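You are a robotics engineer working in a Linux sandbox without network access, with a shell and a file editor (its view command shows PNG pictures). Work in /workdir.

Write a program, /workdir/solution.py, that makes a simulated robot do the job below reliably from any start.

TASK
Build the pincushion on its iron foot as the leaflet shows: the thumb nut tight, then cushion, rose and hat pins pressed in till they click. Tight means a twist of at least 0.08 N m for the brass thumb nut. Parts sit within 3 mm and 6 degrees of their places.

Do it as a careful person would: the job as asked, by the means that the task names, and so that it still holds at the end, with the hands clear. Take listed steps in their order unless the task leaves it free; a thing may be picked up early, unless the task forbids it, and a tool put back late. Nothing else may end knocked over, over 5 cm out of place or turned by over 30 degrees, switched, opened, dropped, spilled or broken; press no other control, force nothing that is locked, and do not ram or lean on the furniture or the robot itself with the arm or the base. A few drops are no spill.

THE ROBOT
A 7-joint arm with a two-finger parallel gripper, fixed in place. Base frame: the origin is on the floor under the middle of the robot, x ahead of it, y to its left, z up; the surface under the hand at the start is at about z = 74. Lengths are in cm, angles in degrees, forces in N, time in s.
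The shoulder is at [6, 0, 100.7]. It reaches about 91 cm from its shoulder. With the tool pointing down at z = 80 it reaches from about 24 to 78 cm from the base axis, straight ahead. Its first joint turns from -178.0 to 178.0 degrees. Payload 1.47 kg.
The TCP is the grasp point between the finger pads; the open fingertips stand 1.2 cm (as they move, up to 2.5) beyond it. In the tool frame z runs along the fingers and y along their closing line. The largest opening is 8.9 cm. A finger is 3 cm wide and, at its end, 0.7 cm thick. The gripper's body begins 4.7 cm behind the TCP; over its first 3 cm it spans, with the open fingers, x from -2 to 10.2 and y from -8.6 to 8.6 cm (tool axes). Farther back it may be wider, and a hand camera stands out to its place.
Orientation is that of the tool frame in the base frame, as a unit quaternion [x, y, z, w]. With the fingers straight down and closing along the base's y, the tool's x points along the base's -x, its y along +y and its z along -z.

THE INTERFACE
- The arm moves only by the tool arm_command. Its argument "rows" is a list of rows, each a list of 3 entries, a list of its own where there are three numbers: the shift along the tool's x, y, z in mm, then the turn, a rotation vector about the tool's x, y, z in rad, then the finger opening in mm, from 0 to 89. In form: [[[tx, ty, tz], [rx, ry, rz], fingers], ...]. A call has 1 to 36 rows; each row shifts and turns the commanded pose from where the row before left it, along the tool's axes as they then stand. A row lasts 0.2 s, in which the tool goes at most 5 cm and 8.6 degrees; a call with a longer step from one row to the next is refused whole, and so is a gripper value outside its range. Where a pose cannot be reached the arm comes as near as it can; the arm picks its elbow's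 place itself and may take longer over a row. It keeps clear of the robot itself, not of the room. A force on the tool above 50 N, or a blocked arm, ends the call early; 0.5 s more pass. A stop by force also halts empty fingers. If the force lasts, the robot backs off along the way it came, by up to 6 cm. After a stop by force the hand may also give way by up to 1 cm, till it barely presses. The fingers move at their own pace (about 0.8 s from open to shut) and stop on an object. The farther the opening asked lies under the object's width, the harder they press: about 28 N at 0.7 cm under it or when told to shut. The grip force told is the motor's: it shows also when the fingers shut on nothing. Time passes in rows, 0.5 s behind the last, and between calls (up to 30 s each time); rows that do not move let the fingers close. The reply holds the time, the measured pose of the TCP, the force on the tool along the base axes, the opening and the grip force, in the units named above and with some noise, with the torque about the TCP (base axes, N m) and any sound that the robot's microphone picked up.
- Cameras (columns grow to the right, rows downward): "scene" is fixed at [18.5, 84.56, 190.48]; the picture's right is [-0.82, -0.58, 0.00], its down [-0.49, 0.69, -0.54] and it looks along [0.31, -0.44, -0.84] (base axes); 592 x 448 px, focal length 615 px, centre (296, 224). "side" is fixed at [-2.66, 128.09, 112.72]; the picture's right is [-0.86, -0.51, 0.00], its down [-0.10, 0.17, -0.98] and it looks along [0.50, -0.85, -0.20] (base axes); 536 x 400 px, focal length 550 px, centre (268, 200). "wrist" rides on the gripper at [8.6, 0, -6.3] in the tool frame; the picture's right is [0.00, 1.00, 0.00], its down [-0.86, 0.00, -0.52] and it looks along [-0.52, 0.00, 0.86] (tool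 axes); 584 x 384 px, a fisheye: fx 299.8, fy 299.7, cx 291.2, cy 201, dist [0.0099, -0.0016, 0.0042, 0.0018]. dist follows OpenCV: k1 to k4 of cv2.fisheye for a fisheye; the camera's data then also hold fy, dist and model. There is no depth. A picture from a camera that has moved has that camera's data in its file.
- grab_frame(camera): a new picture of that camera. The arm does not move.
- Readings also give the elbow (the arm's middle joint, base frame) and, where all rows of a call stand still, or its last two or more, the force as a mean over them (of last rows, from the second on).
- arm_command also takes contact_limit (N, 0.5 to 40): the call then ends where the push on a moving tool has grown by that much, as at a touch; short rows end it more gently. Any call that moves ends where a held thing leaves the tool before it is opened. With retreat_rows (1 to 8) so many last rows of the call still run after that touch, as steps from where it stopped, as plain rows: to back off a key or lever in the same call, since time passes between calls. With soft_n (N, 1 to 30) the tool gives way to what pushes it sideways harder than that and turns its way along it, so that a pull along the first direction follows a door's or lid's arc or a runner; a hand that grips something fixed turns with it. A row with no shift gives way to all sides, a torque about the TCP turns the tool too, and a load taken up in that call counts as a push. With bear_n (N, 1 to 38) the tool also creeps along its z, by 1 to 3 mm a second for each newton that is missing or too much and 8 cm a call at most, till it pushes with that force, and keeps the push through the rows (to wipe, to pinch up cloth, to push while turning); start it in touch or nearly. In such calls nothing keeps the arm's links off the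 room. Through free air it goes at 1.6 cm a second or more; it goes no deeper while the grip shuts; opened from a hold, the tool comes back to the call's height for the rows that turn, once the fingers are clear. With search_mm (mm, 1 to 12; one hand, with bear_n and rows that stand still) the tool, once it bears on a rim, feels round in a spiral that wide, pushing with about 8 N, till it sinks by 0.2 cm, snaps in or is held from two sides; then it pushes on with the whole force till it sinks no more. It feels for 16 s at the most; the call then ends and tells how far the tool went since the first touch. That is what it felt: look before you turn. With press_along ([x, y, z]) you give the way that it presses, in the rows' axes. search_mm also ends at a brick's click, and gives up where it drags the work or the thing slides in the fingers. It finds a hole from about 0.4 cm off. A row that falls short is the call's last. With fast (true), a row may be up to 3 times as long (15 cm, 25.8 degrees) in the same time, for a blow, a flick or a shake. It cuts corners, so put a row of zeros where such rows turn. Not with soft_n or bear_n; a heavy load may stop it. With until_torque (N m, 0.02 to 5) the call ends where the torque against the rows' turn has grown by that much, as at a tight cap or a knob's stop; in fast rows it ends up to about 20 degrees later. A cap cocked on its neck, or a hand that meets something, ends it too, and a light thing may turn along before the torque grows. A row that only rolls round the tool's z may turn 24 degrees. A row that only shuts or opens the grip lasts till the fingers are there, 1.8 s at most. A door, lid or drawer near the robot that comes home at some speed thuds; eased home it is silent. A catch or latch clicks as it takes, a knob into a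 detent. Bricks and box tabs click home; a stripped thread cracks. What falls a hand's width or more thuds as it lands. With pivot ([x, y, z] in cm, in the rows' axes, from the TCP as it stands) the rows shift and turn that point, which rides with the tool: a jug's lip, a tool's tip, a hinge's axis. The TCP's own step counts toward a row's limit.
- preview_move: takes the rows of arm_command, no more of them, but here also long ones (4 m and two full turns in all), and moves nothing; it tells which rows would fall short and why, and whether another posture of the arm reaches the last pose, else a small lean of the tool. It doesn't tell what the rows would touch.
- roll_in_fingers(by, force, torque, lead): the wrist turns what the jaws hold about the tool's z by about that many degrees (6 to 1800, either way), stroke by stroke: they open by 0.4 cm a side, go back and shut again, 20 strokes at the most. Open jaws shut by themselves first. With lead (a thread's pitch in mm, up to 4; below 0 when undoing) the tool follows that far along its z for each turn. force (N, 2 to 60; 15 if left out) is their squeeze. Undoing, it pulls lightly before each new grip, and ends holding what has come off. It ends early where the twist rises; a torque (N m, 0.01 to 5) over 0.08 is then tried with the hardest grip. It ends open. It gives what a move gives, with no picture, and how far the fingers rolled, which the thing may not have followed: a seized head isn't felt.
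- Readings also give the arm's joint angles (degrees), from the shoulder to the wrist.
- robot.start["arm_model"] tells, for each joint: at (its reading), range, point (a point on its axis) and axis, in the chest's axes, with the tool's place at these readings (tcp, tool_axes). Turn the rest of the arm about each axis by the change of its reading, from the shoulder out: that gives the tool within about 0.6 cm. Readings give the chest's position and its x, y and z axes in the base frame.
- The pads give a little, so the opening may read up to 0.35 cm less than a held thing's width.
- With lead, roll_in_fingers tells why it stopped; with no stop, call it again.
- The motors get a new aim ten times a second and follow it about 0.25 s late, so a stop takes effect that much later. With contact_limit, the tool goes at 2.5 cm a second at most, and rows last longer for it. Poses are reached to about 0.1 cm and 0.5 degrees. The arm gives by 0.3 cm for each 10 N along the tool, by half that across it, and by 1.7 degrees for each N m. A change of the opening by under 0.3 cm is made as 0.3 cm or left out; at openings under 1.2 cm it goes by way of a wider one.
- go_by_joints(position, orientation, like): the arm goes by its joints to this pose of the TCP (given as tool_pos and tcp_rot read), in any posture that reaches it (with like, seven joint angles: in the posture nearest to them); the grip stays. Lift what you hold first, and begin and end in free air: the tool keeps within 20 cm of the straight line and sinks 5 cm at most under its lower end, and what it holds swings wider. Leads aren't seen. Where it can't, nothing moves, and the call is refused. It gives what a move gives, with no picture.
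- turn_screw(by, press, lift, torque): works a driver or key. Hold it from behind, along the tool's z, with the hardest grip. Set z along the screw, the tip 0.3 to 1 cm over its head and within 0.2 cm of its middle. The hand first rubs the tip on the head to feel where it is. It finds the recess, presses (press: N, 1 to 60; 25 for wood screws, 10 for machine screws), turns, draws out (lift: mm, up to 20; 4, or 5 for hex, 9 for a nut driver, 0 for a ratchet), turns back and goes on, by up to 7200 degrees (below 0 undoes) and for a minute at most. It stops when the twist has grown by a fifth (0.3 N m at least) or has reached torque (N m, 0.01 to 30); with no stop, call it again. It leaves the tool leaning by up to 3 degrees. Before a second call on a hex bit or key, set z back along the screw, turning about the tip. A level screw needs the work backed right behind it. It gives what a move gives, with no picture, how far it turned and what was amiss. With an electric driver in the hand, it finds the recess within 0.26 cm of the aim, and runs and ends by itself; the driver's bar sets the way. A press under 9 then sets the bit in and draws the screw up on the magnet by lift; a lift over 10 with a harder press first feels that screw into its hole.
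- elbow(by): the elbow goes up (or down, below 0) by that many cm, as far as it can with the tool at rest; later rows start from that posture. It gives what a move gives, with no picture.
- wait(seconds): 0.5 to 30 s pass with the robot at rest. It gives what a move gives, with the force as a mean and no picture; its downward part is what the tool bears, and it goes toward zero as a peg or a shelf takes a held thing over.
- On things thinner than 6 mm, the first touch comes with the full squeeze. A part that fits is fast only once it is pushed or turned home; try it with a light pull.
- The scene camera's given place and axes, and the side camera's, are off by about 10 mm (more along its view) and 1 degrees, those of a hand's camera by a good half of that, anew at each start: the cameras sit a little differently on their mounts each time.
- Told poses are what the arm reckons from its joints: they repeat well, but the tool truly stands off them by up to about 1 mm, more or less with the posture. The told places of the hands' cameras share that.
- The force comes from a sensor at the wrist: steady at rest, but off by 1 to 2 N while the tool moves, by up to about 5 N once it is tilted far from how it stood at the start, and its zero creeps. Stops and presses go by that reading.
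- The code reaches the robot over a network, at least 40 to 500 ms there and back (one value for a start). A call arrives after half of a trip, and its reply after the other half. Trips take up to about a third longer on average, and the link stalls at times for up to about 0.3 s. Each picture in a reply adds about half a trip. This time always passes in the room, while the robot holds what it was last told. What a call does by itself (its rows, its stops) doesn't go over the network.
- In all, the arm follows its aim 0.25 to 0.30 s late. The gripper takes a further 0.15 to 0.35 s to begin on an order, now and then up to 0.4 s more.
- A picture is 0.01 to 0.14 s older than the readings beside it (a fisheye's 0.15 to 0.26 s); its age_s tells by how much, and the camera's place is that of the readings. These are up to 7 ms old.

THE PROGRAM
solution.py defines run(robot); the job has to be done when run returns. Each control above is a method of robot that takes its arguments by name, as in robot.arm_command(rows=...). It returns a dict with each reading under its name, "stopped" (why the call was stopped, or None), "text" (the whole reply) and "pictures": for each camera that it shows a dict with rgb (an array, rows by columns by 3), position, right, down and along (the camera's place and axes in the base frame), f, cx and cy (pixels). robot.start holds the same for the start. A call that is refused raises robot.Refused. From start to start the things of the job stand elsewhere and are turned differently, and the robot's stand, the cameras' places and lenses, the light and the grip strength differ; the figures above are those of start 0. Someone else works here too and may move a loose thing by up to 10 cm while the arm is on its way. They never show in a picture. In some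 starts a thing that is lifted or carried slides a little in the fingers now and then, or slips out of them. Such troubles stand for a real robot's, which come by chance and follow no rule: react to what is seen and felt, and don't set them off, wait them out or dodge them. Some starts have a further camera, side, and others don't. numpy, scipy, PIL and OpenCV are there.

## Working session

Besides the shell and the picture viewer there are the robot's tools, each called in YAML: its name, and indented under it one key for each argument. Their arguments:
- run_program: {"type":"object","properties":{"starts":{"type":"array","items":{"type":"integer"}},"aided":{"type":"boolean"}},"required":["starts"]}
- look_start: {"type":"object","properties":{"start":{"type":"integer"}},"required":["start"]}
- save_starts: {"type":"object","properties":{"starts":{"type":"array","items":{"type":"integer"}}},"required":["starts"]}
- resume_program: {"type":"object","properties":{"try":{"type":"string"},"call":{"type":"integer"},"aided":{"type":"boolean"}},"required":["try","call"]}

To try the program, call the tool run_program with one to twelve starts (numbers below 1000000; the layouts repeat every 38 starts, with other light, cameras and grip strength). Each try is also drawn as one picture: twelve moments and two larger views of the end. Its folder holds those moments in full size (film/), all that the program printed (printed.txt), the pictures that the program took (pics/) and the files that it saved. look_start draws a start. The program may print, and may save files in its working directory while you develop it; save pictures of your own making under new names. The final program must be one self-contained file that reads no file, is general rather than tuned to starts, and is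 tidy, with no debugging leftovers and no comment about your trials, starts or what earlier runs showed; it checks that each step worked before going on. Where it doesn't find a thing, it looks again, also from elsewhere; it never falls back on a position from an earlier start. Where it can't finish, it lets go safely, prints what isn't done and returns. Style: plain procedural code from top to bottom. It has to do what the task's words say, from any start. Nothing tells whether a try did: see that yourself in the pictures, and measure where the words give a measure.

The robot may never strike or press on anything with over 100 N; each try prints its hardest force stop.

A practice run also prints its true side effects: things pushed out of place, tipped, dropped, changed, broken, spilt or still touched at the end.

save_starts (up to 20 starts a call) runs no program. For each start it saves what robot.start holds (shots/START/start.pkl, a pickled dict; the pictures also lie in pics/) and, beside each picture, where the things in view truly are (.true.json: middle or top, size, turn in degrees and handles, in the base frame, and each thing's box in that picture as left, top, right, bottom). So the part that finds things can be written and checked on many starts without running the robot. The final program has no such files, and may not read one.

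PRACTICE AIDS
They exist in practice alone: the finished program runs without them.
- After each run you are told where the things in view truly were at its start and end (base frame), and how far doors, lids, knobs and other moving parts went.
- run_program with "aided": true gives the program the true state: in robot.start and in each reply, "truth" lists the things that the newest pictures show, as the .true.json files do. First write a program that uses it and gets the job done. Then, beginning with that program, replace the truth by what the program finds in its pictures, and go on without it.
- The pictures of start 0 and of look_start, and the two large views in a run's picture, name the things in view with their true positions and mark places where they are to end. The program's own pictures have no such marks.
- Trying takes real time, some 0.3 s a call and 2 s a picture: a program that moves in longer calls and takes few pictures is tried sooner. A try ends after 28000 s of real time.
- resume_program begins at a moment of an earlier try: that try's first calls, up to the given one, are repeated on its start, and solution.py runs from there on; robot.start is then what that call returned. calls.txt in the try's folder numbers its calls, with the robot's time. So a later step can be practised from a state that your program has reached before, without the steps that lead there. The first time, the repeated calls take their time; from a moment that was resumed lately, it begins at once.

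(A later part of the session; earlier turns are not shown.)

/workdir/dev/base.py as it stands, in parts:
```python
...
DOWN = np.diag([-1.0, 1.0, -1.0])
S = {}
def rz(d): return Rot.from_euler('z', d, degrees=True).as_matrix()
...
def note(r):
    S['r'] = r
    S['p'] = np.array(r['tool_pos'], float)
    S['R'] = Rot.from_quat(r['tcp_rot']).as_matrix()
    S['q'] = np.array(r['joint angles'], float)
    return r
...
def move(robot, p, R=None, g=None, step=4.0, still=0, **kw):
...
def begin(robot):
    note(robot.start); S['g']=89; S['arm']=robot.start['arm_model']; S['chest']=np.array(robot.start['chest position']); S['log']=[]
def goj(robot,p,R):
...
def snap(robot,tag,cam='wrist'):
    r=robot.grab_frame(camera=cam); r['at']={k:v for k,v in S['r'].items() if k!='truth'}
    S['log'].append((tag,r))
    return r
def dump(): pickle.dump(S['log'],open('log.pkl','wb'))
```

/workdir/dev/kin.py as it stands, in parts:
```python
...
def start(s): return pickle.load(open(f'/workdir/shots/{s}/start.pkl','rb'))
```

run_program:
  starts: [1,2]
  aided: true

```text
start 1: the program ran to its end; ended at 211 s after 107 calls; force stops 0; side effects: none; picture: runs/006_start1/film.png
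truly, at the start (base frame, cm): lace bobbin middle [68.4, 42.7, 77.3], turned -13.0 degrees; pearl collar middle [67.1, 35.3, 75.7], turned 87.0 degrees; green ribbon bobbin middle [61.9, 15.3, 76.6], turned 73.0 degrees; tart tin middle [70.3, 10.7, 75.7], turned -19.0 degrees; brass thumb nut middle [68.1, 1.4, 76.1], turned -5.0 degrees; velvet cushion middle [47.4, 10.6, 77.0], turned -150.0 degrees; ivory paper rose middle [43.4, 25.6, 75.1], turned -125.0 degrees; pearl hat pin middle [54.0, 3.5, 78.4], turned -90.0 degrees; pearl hat pin middle [54.0, -1.3, 78.4], turned -90.0 degrees; iron foot middle [59.5, 23.0, 81.7], turned -90.0 degrees; lilac project board middle [59.5, 23.0, 75.3], turned -90.0 degrees
truly, at the end (base frame, cm): lace bobbin middle [68.4, 42.7, 77.3], turned -13.0 degrees; pearl collar middle [67.1, 35.3, 75.7], turned 87.0 degrees; green ribbon bobbin middle [61.9, 15.3, 76.6], turned 73.0 degrees; tart tin middle [70.3, 10.7, 75.7], turned -19.0 degrees; brass thumb nut middle [68.1, 1.4, 76.1], turned -5.0 degrees; velvet cushion middle [47.4, 10.6, 77.0], turned -150.0 degrees; ivory paper rose middle [43.4, 25.6, 75.1], turned -125.0 degrees; pearl hat pin middle [54.0, 3.5, 78.4], turned -90.0 degrees; pearl hat pin middle [54.0, -1.3, 78.4], turned -90.0 degrees; iron foot middle [59.5, 23.0, 81.7], turned -90.0 degrees; lilac project board middle [59.5, 23.0, 75.3], turned -90.0 degrees; pincushion leaflet middle [85.9, 19.5, 87.3], turned -88.0 degrees
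66. -145.] [18.6, -8.8, -4.0, 122.7, -0.6, 66.1, -144.7] None [ 0.03  0.   -0.02]
velvet cushion [18.3, 4.6, -3.8, 136.5, 0.6, 39.0, -145.0] None [-0.08  0.08 -0.01]
goj 128.5 [47.4 10.6 99. ] [ 14.  -9.  -0. 123.  -0.  66. 145.] [8.5, -8.7, 5.5, 122.6, 1.0, 66.2, 144.2] None [ 0.03  0.05 -0.02]
velvet cushion [8.3, 4.6, 6.0, 136.5, -0.7, 39.1, 145.3] None [-0.04 -0.08  0.05]
goj 133.7 [44.5  9.9 99. ] [ 14. -35.  -0. 156.  -0.  29. 145.] [14.6, -34.9, -0.2, 156.1, -0.3, 28.8, 145.5] None [ 0.02  0.04 -0.02]
velvet cushion [17.2, -3.4, -2.7, 166.8, 0.8, -13.6, 144.0] None [ 0.02 -0.07 -0.03]
goj 144.0 [43.4 25.6 99. ] [  34.   -4.   -0.  118.   -0.   66. -145.] [37.6, -4.0, -3.2, 117.6, -0.3, 66.1, -144.7] None [ 0.05  0.01 -0.04]
ivory paper rose [36.4, 11.1, -1.9, 131.7, 0.5, 37.4, -145.1] None [-0.15 -0.05  0.04]
goj 154.2 [43.4 25.6 99. ] [ 34.  -4.  -0. 118.  -0.  66. 145.] [31.6, -3.9, 2.8, 117.5, 0.0, 66.5, 144.8] None [-0.02  0.02  0.  ]
ivory paper rose [31.0, 11.3, 3.3, 131.7, -0.5, 37.0, 145.5] None [-0.05  0.06 -0.03]
goj 159.6 [40.9 23.9 99. ] [ 34. -29.  -0. 152.  -0.  27. 145.] [31.0, -28.9, 3.5, 152.1, 3.8, 26.7, 142.1] None [-0.03  0.    0.02]
ivory paper rose [35.2, 5.4, -0.4, 161.1, 1.2, -16.3, 144.5] None [ 0.03 -0.01 -0.09]
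goj 169.8 [54.   3.5 99. ] [   4.    1.   -0.  112.   -0.   67. -145.] [11.4, 1.4, -7.3, 111.6, 0.2, 67.0, -145.3] None [-0.01  0.   -0.04]
pin [10.7, 9.9, -6.7, 122.9, 1.6, 47.5, -145.8] None [-0.03  0.03  0.01]
goj 179.7 [54.   3.5 99. ] [  4.   1.  -0. 112.  -0.  67. 145.] [8.1, 1.6, -3.9, 111.2, 0.2, 67.4, 144.7] None [0.01 0.06 0.  ]
pin [7.9, 9.7, -3.9, 123.4, 0.8, 46.7, 144.5] None [ 0.02 -0.09 -0.06]
goj 184.8 [51.   3.3 99. ] [  4. -22.  -0. 147.  -0.  25. 145.] [3.1, -22.4, 1.1, 147.2, 1.0, 25.2, 144.4] None [ 0.03 -0.02  0.01]
pin [2.2, -2.8, 2.5, 156.0, 2.2, -3.1, 143.4] None [-0.08  0.02 -0.07]
goj 194.7 [59.5 23.  99. ] [  23.   21.    0.   85.   -0.   73. -145.] [21.4, 21.4, 2.4, 85.4, -0.9, 73.2, -144.4] None [ 0.    0.04 -0.06]
rod [20.9, 23.6, 2.8, 93.4, -1.3, 63.0, -144.2] None [ 0.   -0.04  0.04]
goj 203.9 [59.5 23.  99. ] [ 23.  21.   0.  85.  -0.  73. 145.] [24.2, 21.6, -1.2, 85.1, 0.7, 73.4, 144.5] None [ 0.06  0.01 -0.02]
rod [24.3, 23.7, -1.3, 93.3, 0.8, 63.1, 144.4] None [-0.02  0.02  0.  ]
goj 208.2 [56.7 21.8 99. ] [ 23.  -3.  -0. 128.  -0.  24. 145.] [25.0, -2.4, -1.7, 127.9, -0.3, 24.6, 145.2] None [0.03 0.01 0.01]
rod [24.7, 5.1, -1.3, 133.7, 0.6, 11.0, 144.6] None [-0.02  0.01 -0.05]

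start 2: the program ran to its end; ended at 302 s after 123 calls; force stops 0; side effects: none; picture: runs/006_start2/film.png
truly, at the start (base frame, cm): lace bobbin middle [68.4, 20.0, 77.3], turned -105.0 degrees; pearl collar middle [68.5, 33.3, 75.7], turned -13.0 degrees; green ribbon bobbin middle [60.1, 26.8, 76.6], turned -112.0 degrees; tart tin middle [70.6, -5.8, 75.7], turned 17.0 degrees; brass thumb nut middle [75.5, -14.2, 75.0], turned 64.0 degrees; velvet cushion middle [61.5, -24.7, 75.9], turned -62.0 degrees; ivory paper rose middle [50.5, 32.5, 76.2], turned 38.0 degrees; pearl hat pin middle [54.0, -11.5, 78.4], turned -90.0 degrees; pearl hat pin middle [54.0, -16.3, 78.4], turned -90.0 degrees; iron foot middle [59.5, 8.0, 81.7], turned -90.0 degrees; lilac project board middle [59.5, 8.0, 75.3], turned -90.0 degrees
truly, at the end (base frame, cm): lace bobbin middle [68.4, 20.0, 77.3], turned -105.0 degrees; pearl collar middle [68.5, 33.3, 75.7], turned -13.0 degrees; green ribbon bobbin middle [60.1, 26.8, 76.6], turned -112.0 degrees; tart tin middle [70.6, -5.8, 75.7], turned 17.0 degrees; brass thumb nut middle [75.5, -14.2, 75.0], turned 64.0 degrees; velvet cushion middle [61.5, -24.7, 75.9], turned -62.0 degrees; ivory paper rose middle [50.5, 32.5, 76.2], turned 38.0 degrees; pearl hat pin middle [54.0, -11.5, 78.4], turned -90.0 degrees; pearl hat pin middle [54.0, -16.3, 78.4], turned -90.0 degrees; iron foot middle [59.5, 8.0, 81.7], turned -90.0 degrees; lilac project board middle [59.5, 8.0, 75.3], turned -90.0 degrees; pincushion leaflet middle [86.0, 8.0, 87.3], turned -90.0 degrees
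2.1, 77.1, -0.9, 75.8, -144.6] None [-0.01  0.01  0.01]
velvet cushion [-24.4, 35.6, 0.6, 92.2, -0.3, 52.3, -144.9] None [-0.03  0.02  0.02]
goj 198.6 [ 61.5 -24.7  99. ] [-24.  27.   0.  77.   0.  76. 145.] [-20.8, 27.2, -4.4, 76.8, 2.1, 76.2, 143.6] None [-0.03  0.02  0.03]
velvet cushion [-21.6, 35.7, -2.9, 92.3, 2.2, 52.1, 143.9] None [-0.03 -0.01 -0.05]
goj 206.0 [ 58.8 -23.5  99. ] [-24.   2.   0. 123.   0.  25. 145.] [-21.7, 2.1, -2.3, 122.5, 0.1, 25.7, 145.0] None [0.01 0.01 0.02]
velvet cushion [-22.7, 23.2, -0.6, 129.8, 4.3, -3.2, 141.4] None [ 0.   -0.07 -0.06]
goj 219.4 [50.5 32.5 99. ] [  36.   15.   -0.   94.    0.   71. -145.] [31.7, 15.0, 5.0, 94.3, -1.3, 70.8, -144.1] None [ 0.   -0.03 -0.01]
ivory paper rose [33.8, 25.6, 2.6, 107.9, -1.4, 46.5, -144.0] None [0.04 0.   0.01]
goj 232.1 [50.5 32.5 99. ] [ 36.  15.   0.  94.   0.  71. 145.] [35.8, 14.9, 0.4, 94.6, -0.2, 70.5, 145.0] None [ 0.01 -0.02 -0.06]
ivory paper rose [36.0, 25.3, 0.2, 108.2, -0.2, 46.4, 145.0] None [-0.04  0.    0.07]
goj 240.1 [48.1 30.7 99. ] [ 36.  -8.  -0. 134.  -0.  24. 145.] [35.9, -8.5, 0.2, 134.5, 0.1, 23.9, 144.8] None [-0.02 -0.    0.06]
ivory paper rose [35.9, 15.4, 0.2, 141.9, 0.1, -7.2, 144.8] None [ 0.02 -0.03 -0.08]
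goj 252.1 [ 54.  -11.5  99. ] [ -13.    4.   -0.  109.    0.   68. -145.] [-11.7, 3.7, -2.0, 108.7, 0.4, 67.6, -145.3] None [ 0.   -0.04 -0.02]
pin [-11.6, 11.7, -1.8, 120.4, -0.1, 47.8, -144.8] None [-0.06  0.01  0.04]
goj 263.5 [ 54.  -11.5  99. ] [-13.   4.  -0. 109.   0.  68. 145.] [-7.0, 3.6, -6.7, 109.0, 0.5, 67.3, 144.4] None [-0.02  0.03  0.03]
pin [-12.8, 12.0, -0.7, 120.2, 0.3, 47.9, 144.9] None [ 0.   -0.04 -0.06]
goj 270.1 [ 51.1 -10.8  99. ] [-13. -20.  -0. 145.   0.  25. 145.] [-12.7, -19.8, -0.7, 145.0, -0.7, 24.9, 145.3] None [-0.02  0.01 -0.03]
pin [-13.8, -0.8, 0.3, 153.6, -0.1, -2.9, 145.4] None [-0.01  0.01  0.03]
goj 281.5 [59.5  8.  99. ] [   9.   13.   -0.   97.    0.   70. -145.] [4.1, 12.9, 5.0, 97.1, -1.3, 69.9, -143.9] None [0.02 0.02 0.04]
rod [7.2, 15.8, 1.3, 104.7, -0.2, 59.6, -145.3] None [-0.07 -0.07 -0.06]
goj 292.2 [59.5  8.  99. ] [  9.  13.   0.  97.   0.  70. 145.] [11.5, 12.8, -3.4, 97.2, 0.9, 69.8, 144.3] None [0.03 0.01 0.01]
rod [11.7, 15.9, -3.5, 104.6, 0.8, 59.7, 144.4] None [-0.05 -0.02 -0.01]
goj 298.1 [56.5  7.6 99. ] [  9. -10.  -0. 136.   0.  24. 145.] [11.7, -10.4, -3.3, 136.5, -1.3, 23.7, 146.0] None [-0.   -0.05 -0.03]
rod [11.4, -2.1, -2.9, 142.0, -0.4, 10.2, 145.3] None [-0.05  0.03  0.02]
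```

```bash
cd /workdir; ls -la --time-style=full-iso runs/006_start1 runs/006_start2 | grep -E 'solution|log|film.png'; python3 - <<'EOF'
import pickle,numpy as np
from PIL import Image
for s in (1,2):
    log=pickle.load(open(f'runs/006_start{s}/log.pkl','rb'))
    ims=[Image.fromarray(r['pictures']['wrist']['rgb']).crop((181,130,401,330)).resize((385,350),Image.BICUBIC) for t,r in log if t!='cal']
    W=Image.new('RGB',(385*5,350*((len(ims)+4)//5)))
    for k,i in enumerate(ims): W.paste(i,(385*(k%5),350*(k//5)))
    W.save(f'/tmp/p{s}.png')
EOF
```

```text
-rw-r--r-- 1 agent agent  1335957 1970-01-01 00:00:00.000000000 +0000 film.png
-rw-r--r-- 1 agent agent 18935459 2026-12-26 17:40:05.945845240 +0000 log.pkl
-rw-r--r-- 1 agent agent     5510 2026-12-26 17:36:44.950987844 +0000 solution.py
-rw-r--r-- 1 agent agent  1493997 1970-01-01 00:00:00.000000000 +0000 film.png
-rw-r--r-- 1 agent agent 21641632 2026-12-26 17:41:07.261847826 +0000 log.pkl
-rw-r--r-- 1 agent agent     5510 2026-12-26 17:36:46.675594077 +0000 solution.py
```

View /tmp/p1.png

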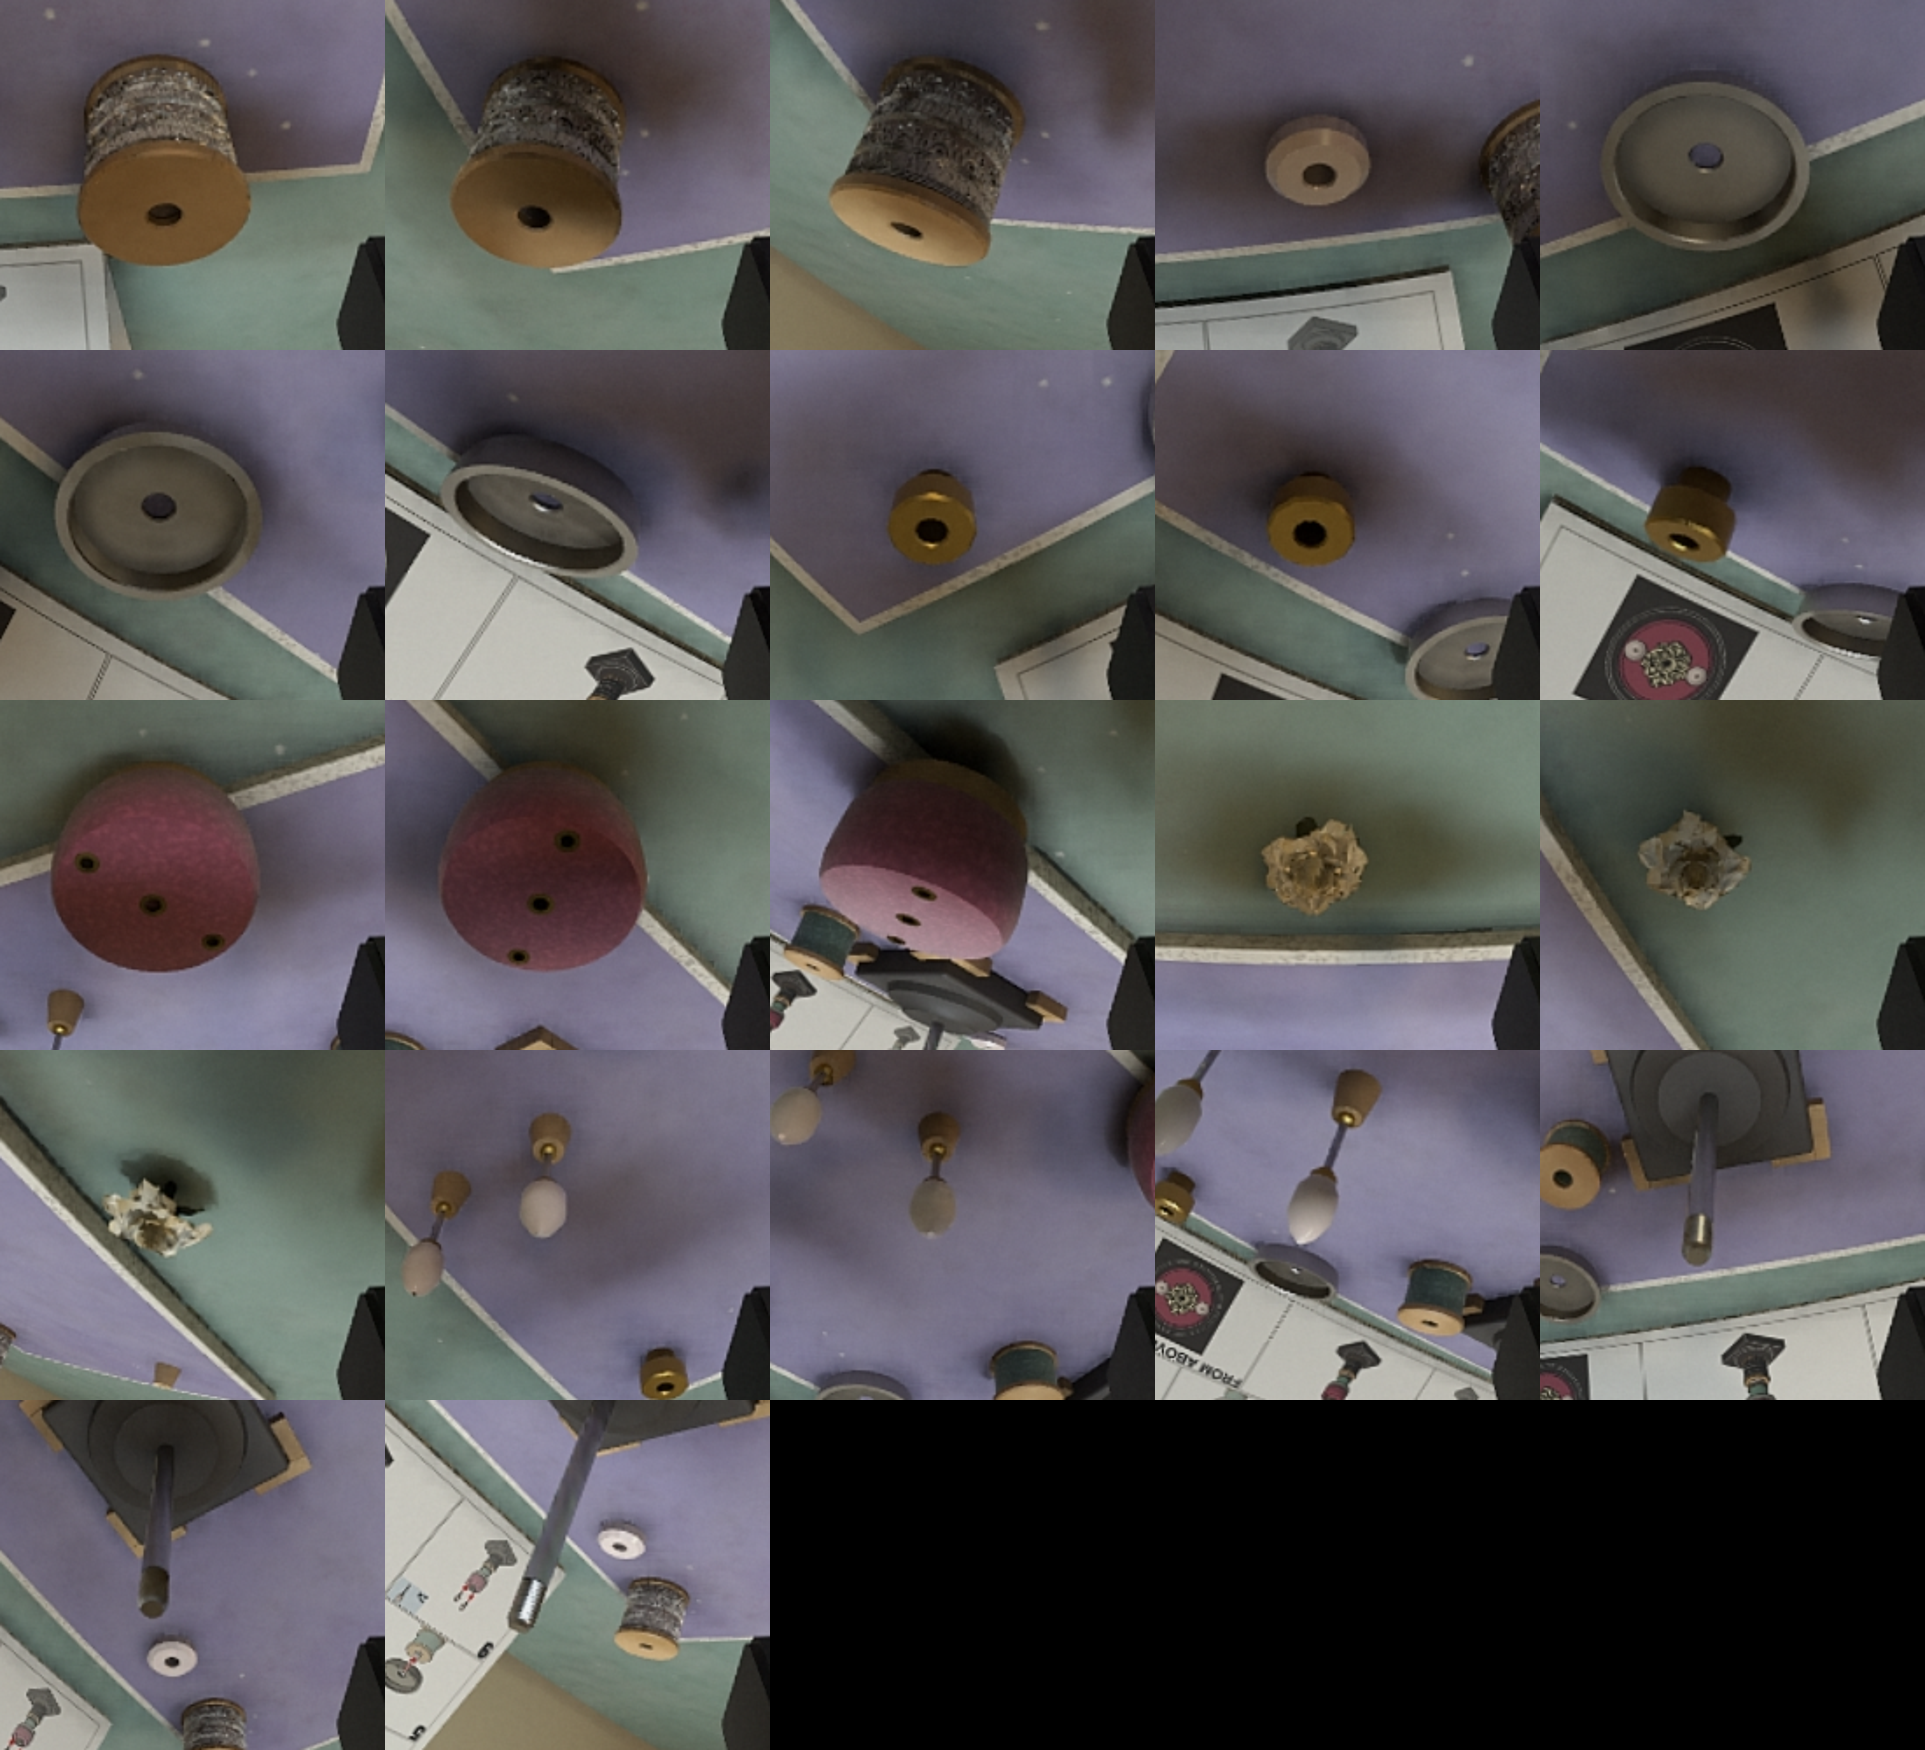

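```bash
cd /workdir; python3 - <<'EOF'
import pickle,numpy as np
from PIL import Image
log=pickle.load(open(f'runs/006_start2/log.pkl','rb'))
ims=[Image.fromarray(r['pictures']['wrist']['rgb']) for t,r in log if t=='cal']
W=Image.new('RGB',(584*3,384*2+700))
for k,i in enumerate(ims): W.paste(i,(584*(k%3),384*(k//3)))
ims=[Image.fromarray(r['pictures']['wrist']['rgb']).crop((221,150,361,290)).resize((350,350),Image.BICUBIC) for t,r in log if t in('brass thumb nut','ivory paper rose','pearl collar','green ribbon bobbin')]
for k,i in enumerate(ims[:10]): W.paste(i,(350*(k%5),768+350*(k//5)))
print(len(ims))
W.save(f'/tmp/a.png')
EOF
```

```text
12
```

View /tmp/a.png

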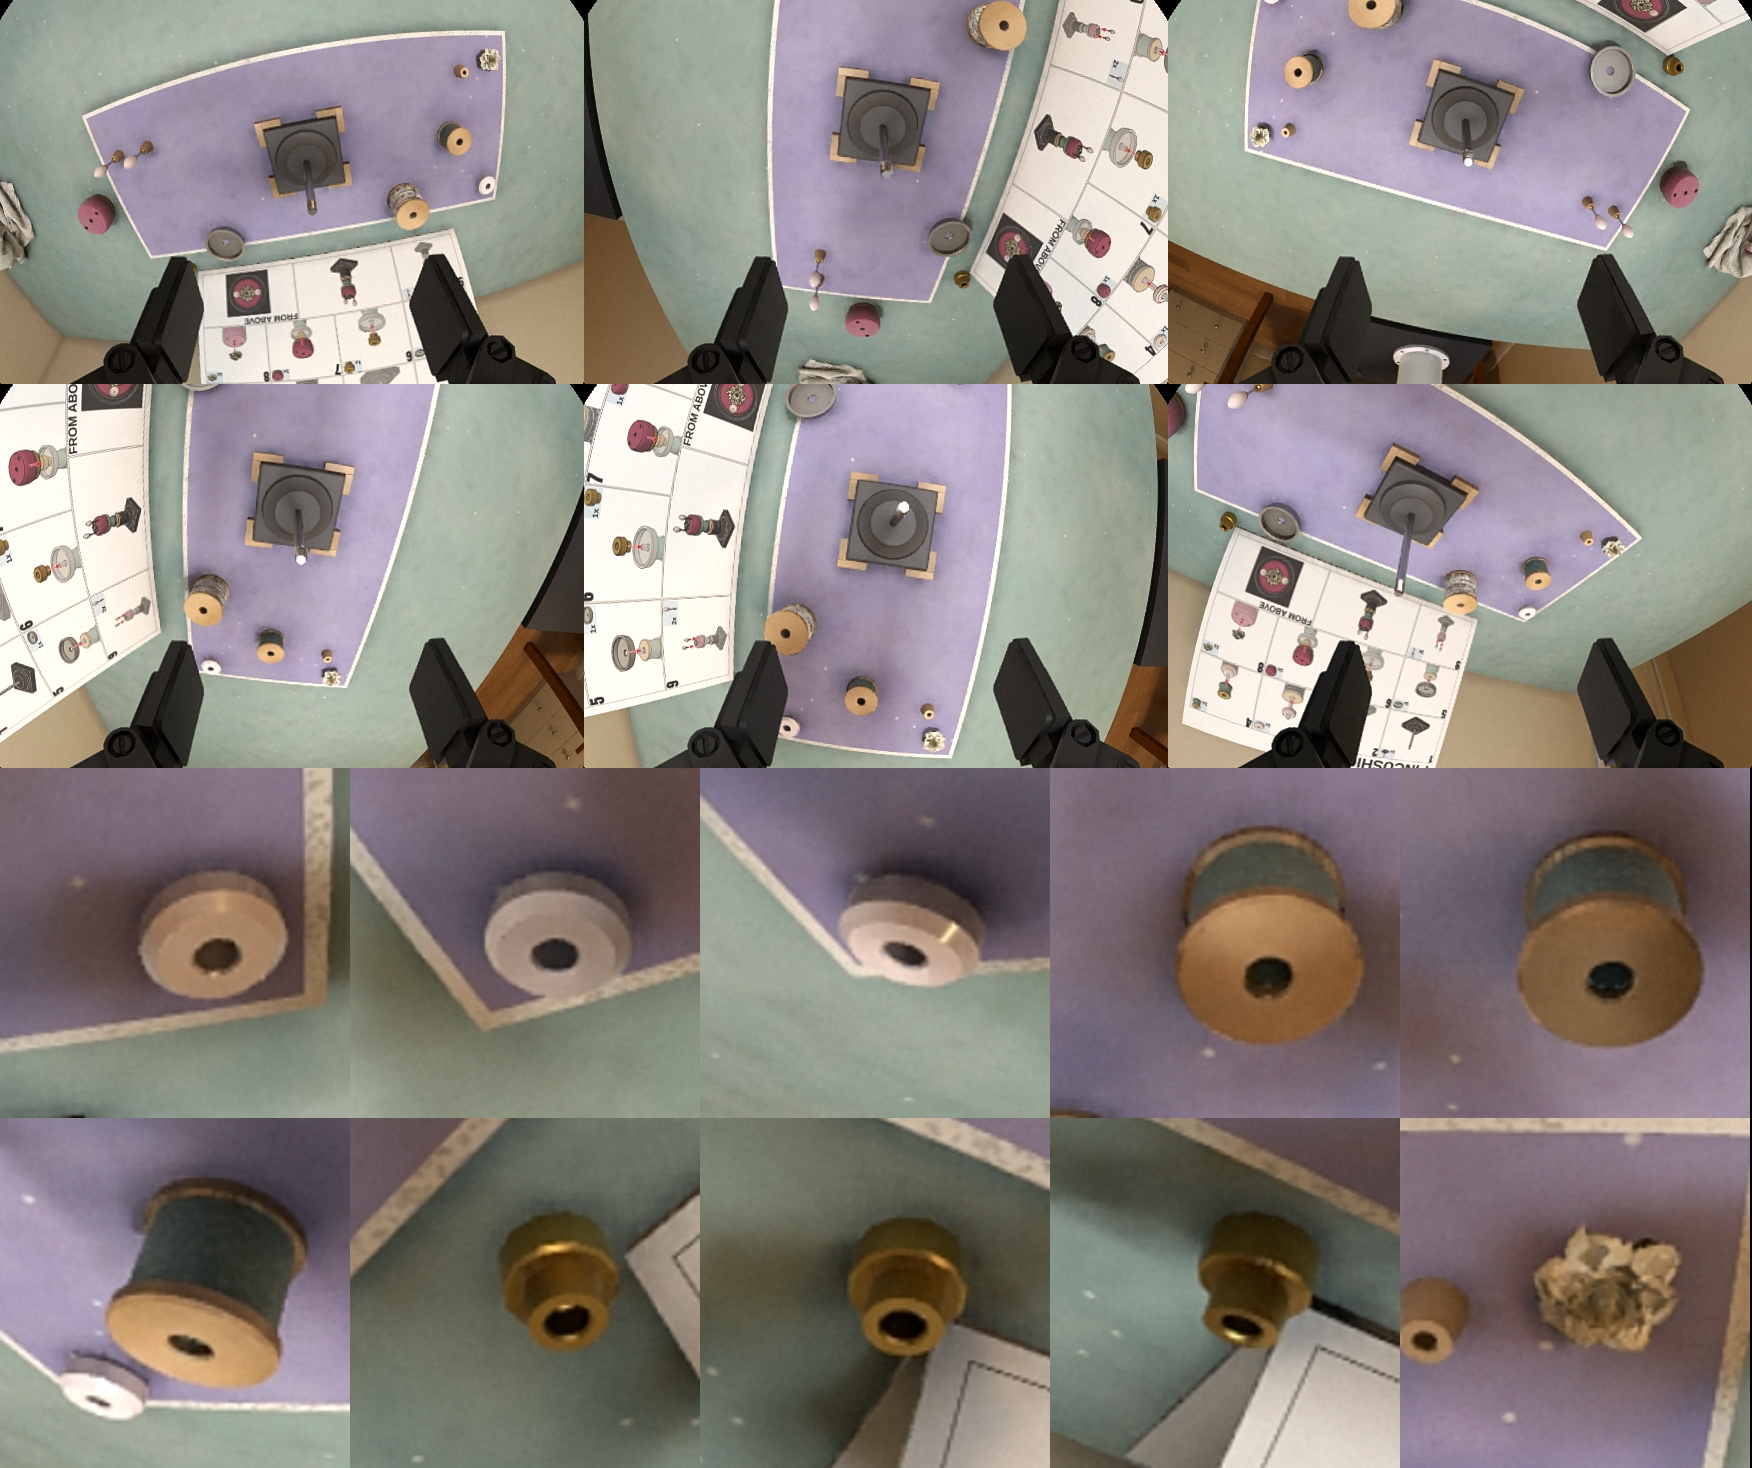

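```bash
cd /workdir; cat >> dev/base.py <<'EOF'
def tip(w): return float(np.sqrt(5.5**2-(w/2-0.9)**2)-3.0)
def say(tag,r):
    extra=[l for l in r['text'].split('\n') if l.split(':')[0] not in ('time_s','tool_pos','tcp_rot','contact_force','wrist_torque','width','finger_force','joint angles','elbow','chest position','chest axes',"joints allow a turn about the tool's z of")]
    print(tag,'t',r['time_s'],r['tool_pos'],'F',r['contact_force'],'T',r['wrist_torque'],'w',r['width'],r['finger_force'],'j7',r['joint angles'][6],r['stopped'],extra)
def stay(robot,n=2,g=None,**kw):
    if g is not None: S['g']=g
    return note(robot.arm_command(rows=[[[0,0,0],[0,0,0],float(S['g'])]]*n,**kw))
def tr(r,name): return [(t['centre'],t['yaw'],t['tilt']) for t in r['truth'] if t['name']==name]
EOF
cat dev/base.py > solution.py; cat >> solution.py <<'EOF'
def run(robot):
    begin(robot)
    T={}
    for t in robot.start['truth']: T.setdefault(t['name'],t)
    pins=sorted([t['centre'] for t in robot.start['truth'] if t['name']=='pearl hat pin'],key=lambda c:-c[1])
    F=np.array([pins[0][0]+5.5,pins[0][1]+19.5,75.1])
    R=rz(-40)@DOWN
    goj(robot,[F[0]-6,F[1]+12,100],R)
    for i in range(3): say('still',stay(robot,1))
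    for d in (0.05,0.1,0.2,-0.2,-0.05):
        p=S['p']+[d,0,0]; say(f'small {d}',move(robot,p,R,still=2))
    for w in (89,60,30,0):
        move(robot,[F[0]-6,F[1]+12,78.5],R,g=w,still=5)
        snap(robot,f'open{w}')
        say(f'touch {w} expect {75.1+tip(w/10):.2f}',move(robot,[F[0]-6,F[1]+12,75.5],R,step=0.1,contact_limit=3))
        say(' after',stay(robot,3))
        move(robot,[F[0]-6,F[1]+12,79],R)
    move(robot,[F[0]-6,F[1]+12,95],R)
    move(robot,[F[0],F[1],95],R,g=50)
    move(robot,[F[0],F[1],85],R,still=2); snap(robot,'palm')
    say('palm',move(robot,[F[0],F[1],82],R,step=0.1,contact_limit=3)); say(' after',stay(robot,3))
    move(robot,[F[0],F[1],98],R)
    for name,w,bite,yaw,h,zb in [('lace bobbin',4.5,1.2,-20,4.4,77.1),('pearl collar',3.0,0.95,20,1.2,81.5),('green ribbon bobbin',3.5,1.5,-20,3.0,82.7),('tart tin',5.9,1.0,15,1.2,85.7)]:
        c=np.array(T[name]['centre']); top=T[name]['foot_top_z'][1]
        Rg=rz(yaw)@DOWN
        goj(robot,[c[0],c[1],98],Rg)
        z=top-bite+tip(w)
        move(robot,[c[0],c[1],z+5],Rg,g=w*10+16,still=3); snap(robot,name+' hover')
        say('down',move(robot,[c[0],c[1],z],Rg,step=1,still=2,contact_limit=5))
        say('grip',stay(robot,1,g=w*10-8)); say('grip',stay(robot,2))
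        move(robot,[c[0],c[1],98],Rg)
        goj(robot,[F[0],F[1],98],R)
        below=z-75.1
        say('over',move(robot,[F[0],F[1],88.3+below+0.7],R,still=2)); print(tr(snap(robot,name+' held'),name))
        say('in',move(robot,[F[0],F[1],88.3+below-1.0],R,step=0.15,contact_limit=4))
        say('slide',move(robot,[F[0],F[1],max(zb+below-1.0,83.9)],R,step=0.3,contact_limit=4))
        say(' after',stay(robot,3)); print('bottom at',S['p'][2]-below)
        say('open',stay(robot,1,g=w*10+12))
        move(robot,[F[0],F[1],98],R,still=1); print(tr(snap(robot,name+' placed'),name))
    dump()
    print('.\n'*1500)
EOF
```

```text
(no output)
```

run_program:
  starts: [35]
  aided: true

```text
start 35: the program ran to its end; ended at 182 s after 100 calls; force stops 0; side effects: none; picture: runs/007_start35/film.png
truly, at the start (base frame, cm): lace bobbin middle [69.2, 13.9, 77.3], turned 85.0 degrees; pearl collar middle [71.8, -7.3, 75.7], turned 18.0 degrees; green ribbon bobbin middle [57.1, 24.5, 76.6], turned -27.0 degrees; tart tin middle [65.5, -14.0, 75.7], turned -90.0 degrees; brass thumb nut middle [69.1, -23.4, 76.1], turned -38.0 degrees; velvet cushion middle [55.0, -13.3, 77.0], turned -37.0 degrees; ivory paper rose middle [49.2, 0.4, 76.2], turned 158.0 degrees; pearl hat pin middle [54.0, -21.5, 78.4], turned -90.0 degrees; pearl hat pin middle [54.0, -26.3, 78.4], turned -90.0 degrees; iron foot middle [59.5, -2.0, 81.7], turned -90.0 degrees; lilac project board middle [59.5, -2.0, 75.3], turned -90.0 degrees
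truly, at the end (base frame, cm): lace bobbin middle [59.6, 14.7, 77.3], turned 85.0 degrees; pearl collar middle [59.5, -2.0, 78.7], turned -36.0 degrees; green ribbon bobbin middle [59.5, -1.9, 80.8], turned -41.0 degrees; tart tin middle [59.5, -2.0, 82.9], turned -143.0 degrees; brass thumb nut middle [69.1, -23.4, 76.1], turned -38.0 degrees; velvet cushion middle [55.0, -13.3, 77.0], turned -37.0 degrees; ivory paper rose middle [49.2, 0.4, 76.2], turned 158.0 degrees; pearl hat pin middle [54.0, -21.5, 78.4], turned -90.0 degrees; pearl hat pin middle [54.0, -26.3, 78.4], turned -90.0 degrees; iron foot middle [59.5, -2.0, 81.7], turned -90.0 degrees; lilac project board middle [59.5, -2.0, 75.3], turned -90.0 degrees; pincushion leaflet middle [86.1, 2.5, 87.3], turned -89.0 degrees

.
.
.
.
.
.
.
.
.
.
.
.
.
.
.
.
.
.
.
.
.
.
.
.
.
.
.
.
.
.
.
.
.
.
.
.
.
.
.
.
.
.
.
.
.
.
.
.
.
.
.
.
.
.
.
.
.
.
.
.
.
.
.
.
.
.
.
.
.
.
.
.
.
.
.
.
.
.
.
.
.
.
.
.
.
.
.
.
.
.
.
.
.
.
.
.
.
.
.
.
.
.
.
.
.
.
.
.
.
.
.
.
.
.
.
.
.
.
.
.
.
.
.
.
.
.
.
.
.
.
.
.
.
.
.
.
.
.
.
.
.
.
.
.
.
.
.
.
.
.
.
.
.
.
.
.
.
.
.
.
.
.
.
.
.
.
.
.
.
.
.
.
.
.
.
.
.
.
.
.
.
.
.
.
.
.
.
.
.
.
.
.
.
.
.
.
.
.
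.
.
.
.
.
.
.
.
.
.
.
.
.
.
.
.
.
.
.
.
.
.
.
.
.
.
.
.
.
.
.
.
.
.
.
.
.
.
.
.
.
.
.
.
.
.
.
.
.
.
.
.
.
.
.
.
.
.
.
.
.
.
.
.
.
.
.
.
.
.
.
.
.
.
.
.
.
.
.
.
.
.
.
.
.
.
.
.
.
.
.
.
.
.
.
.
.
.
.
.
.
.
.
.
.
.
.
.
.
.
.
.
.
.
.
.
.
.
.
.
.
.
.
.
.
.
.
.
.
.
.
.
.
.
.
.
.
.
.
.
.
.
.
.
.
.
.
.
.
.
.
.
.
.
.
.
.
.
.
.
.
.
.
.
.
.
.
.
.
.
.
.
.
.
.
.
.
.
.
.
.
.
.
.
.
.
.
.
.
.
.
.
.
.
.
.
.
.
.
.
.
.
.
.
.
.
.
.
.
.
.
.
.
.
.
.
.
.
.
.
.
.
.
.
.
.
.
.
.
.
.
.
.
.
.
.
.
.
.
.
.
.
.
.
.
.
.
.
.
.
.
.
.
.
.
.
.
.
.
.
.
.
.
.
.
.
.
.
.
.
.
.
.
.
.
.
.
.
.
.
.
.
.
.
.
.
.
.
.
.
.
.
.
.
.
.
.
.
.
.
.
.
.
.
.
.
.
.
.
.
.
.
.
.
.
.
.
.
.
.
.
.
.
.
.
.
.
.
.
.
.
.
.
.
.
.
.
.
.
.
.
.
.
.
.
.
.
.
.
.
.
.
.
.
.
.
.
.
.
.
.
.
.
.
.
.
.
.
.
.
.
.
.
.
.
.
.
.
.
.
.
.
.
.
.
.
.
.
.
.
.
.
.
.
.
.
.
.
.
.
.
.
.
.
.
.
.
.
.
.
.
.
.
.
.
.
.
.
.
.
.
.
.
.
.
.
.
.
.
.
.
.
.
.
.
.
.
.
.
.
.
.
.
.
.
.
.
.
.
.
.
.
.
.
.
.
.
.
.
.
.
.
.
.
.
.
.
.
.
.
.
.
.
.
.
.
.
.
.
.
.
.
.
.
.
.
.
.
.
.
.
.
.
.
.
.
.
.
.
.
.
.
.
.
.
.
.
.
.
.
.
.
.
.
.
.
.
.
.
.
.
.
.
.
.
.
.
.
.
.
.
.
.
.
.
.
.
.
.
.
.
.
.
.
.
.
.
.
.
.
.
.
.
.
.
.
.
.
.
.
.
.
.
.
.
.
.
.
.
.
.
.
.
.
.
.
.
.
.
.
.
.
.
.
.
.
.
.
.
.
.
.
.
.
.
.
.
.
.
.
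.
.
.
.
.
.
.
.
.
.
.
.
.
.
.
.
.
.
.
.
.
.
.
.
.
.
.
.
.
.
.
.
.
.
.
.
.
.
.
.
.
.
.
.
.
.
.
.
.
.
.
.
.
.
.
.
.
.
.
.
.
.
.
.
.
.
.
.
.
.
.
.
.
.
.
.
.
.
.
.
.
.
.
.
.
.
.
.
.
.
.
.
.
.
.
.
.
.
.
.
.
.
.
.
.
.
.
.
.
.
.
.
.
.
.
.
.
.
.
.
.
.
.
.
.
.
.
.
.
.
.
.
.
.
.
.
.
.
.
.
.
.
.
.
.
.
.
.
.
.
.
.
.
.
.
.
.
.
.
.
.
.
.
.
.
.
.
.
.
.
.
.
.
.
.
.
.
.
.
.
.
.
.
.
.
.
.
.
.
.
.
.
.
.
.
.
.
.
.
.
.
.
.
.
.
.
.
.
.
.
.
.
.
.
.
.
.
.
.
.
.
.
.
.
.
.
.
.
.
.
.
.
.
.
.
.
.
.
.
.
.
.
.
.
.
.
.
.
.
.
.
.
.
.
.
.
.
.
.
.
.
.
.
.
.
.
.
.
.
.
.
.
.
.
.
.
.
.
.
.
.
.
.
.
.
.
.
.
.
.
.
.
.
.
.
.
.
.
.
.
.
.
.
.
.
.
.
.
.
.
.
.
.
.
.
.
.
.
.
.
.
.
.
.
.
.
.
.
.
.
.
.
.
.
.
.
.
.
.
.
.
.
.
.
.
.
.
.
.
.
.
.
.
.
.
.
.
.
.
.
.
.
.
.
.
.
.
.
.
.
.
.
.
.
.
.
.
.
.
.
.
.
.
.
.
.
.
.
.
.
.
.
.
.
.
.
.
.
.
.
.
.
.
.
.
.
.
.
.
.
.
.
.
.
.
.
.
.
.
.
.
.
.
.
.
.
.
.
.
.
.
.
.
.
.
.
.
.
.
.
.
.
.
.
.
.
.
.
.
.
.
```

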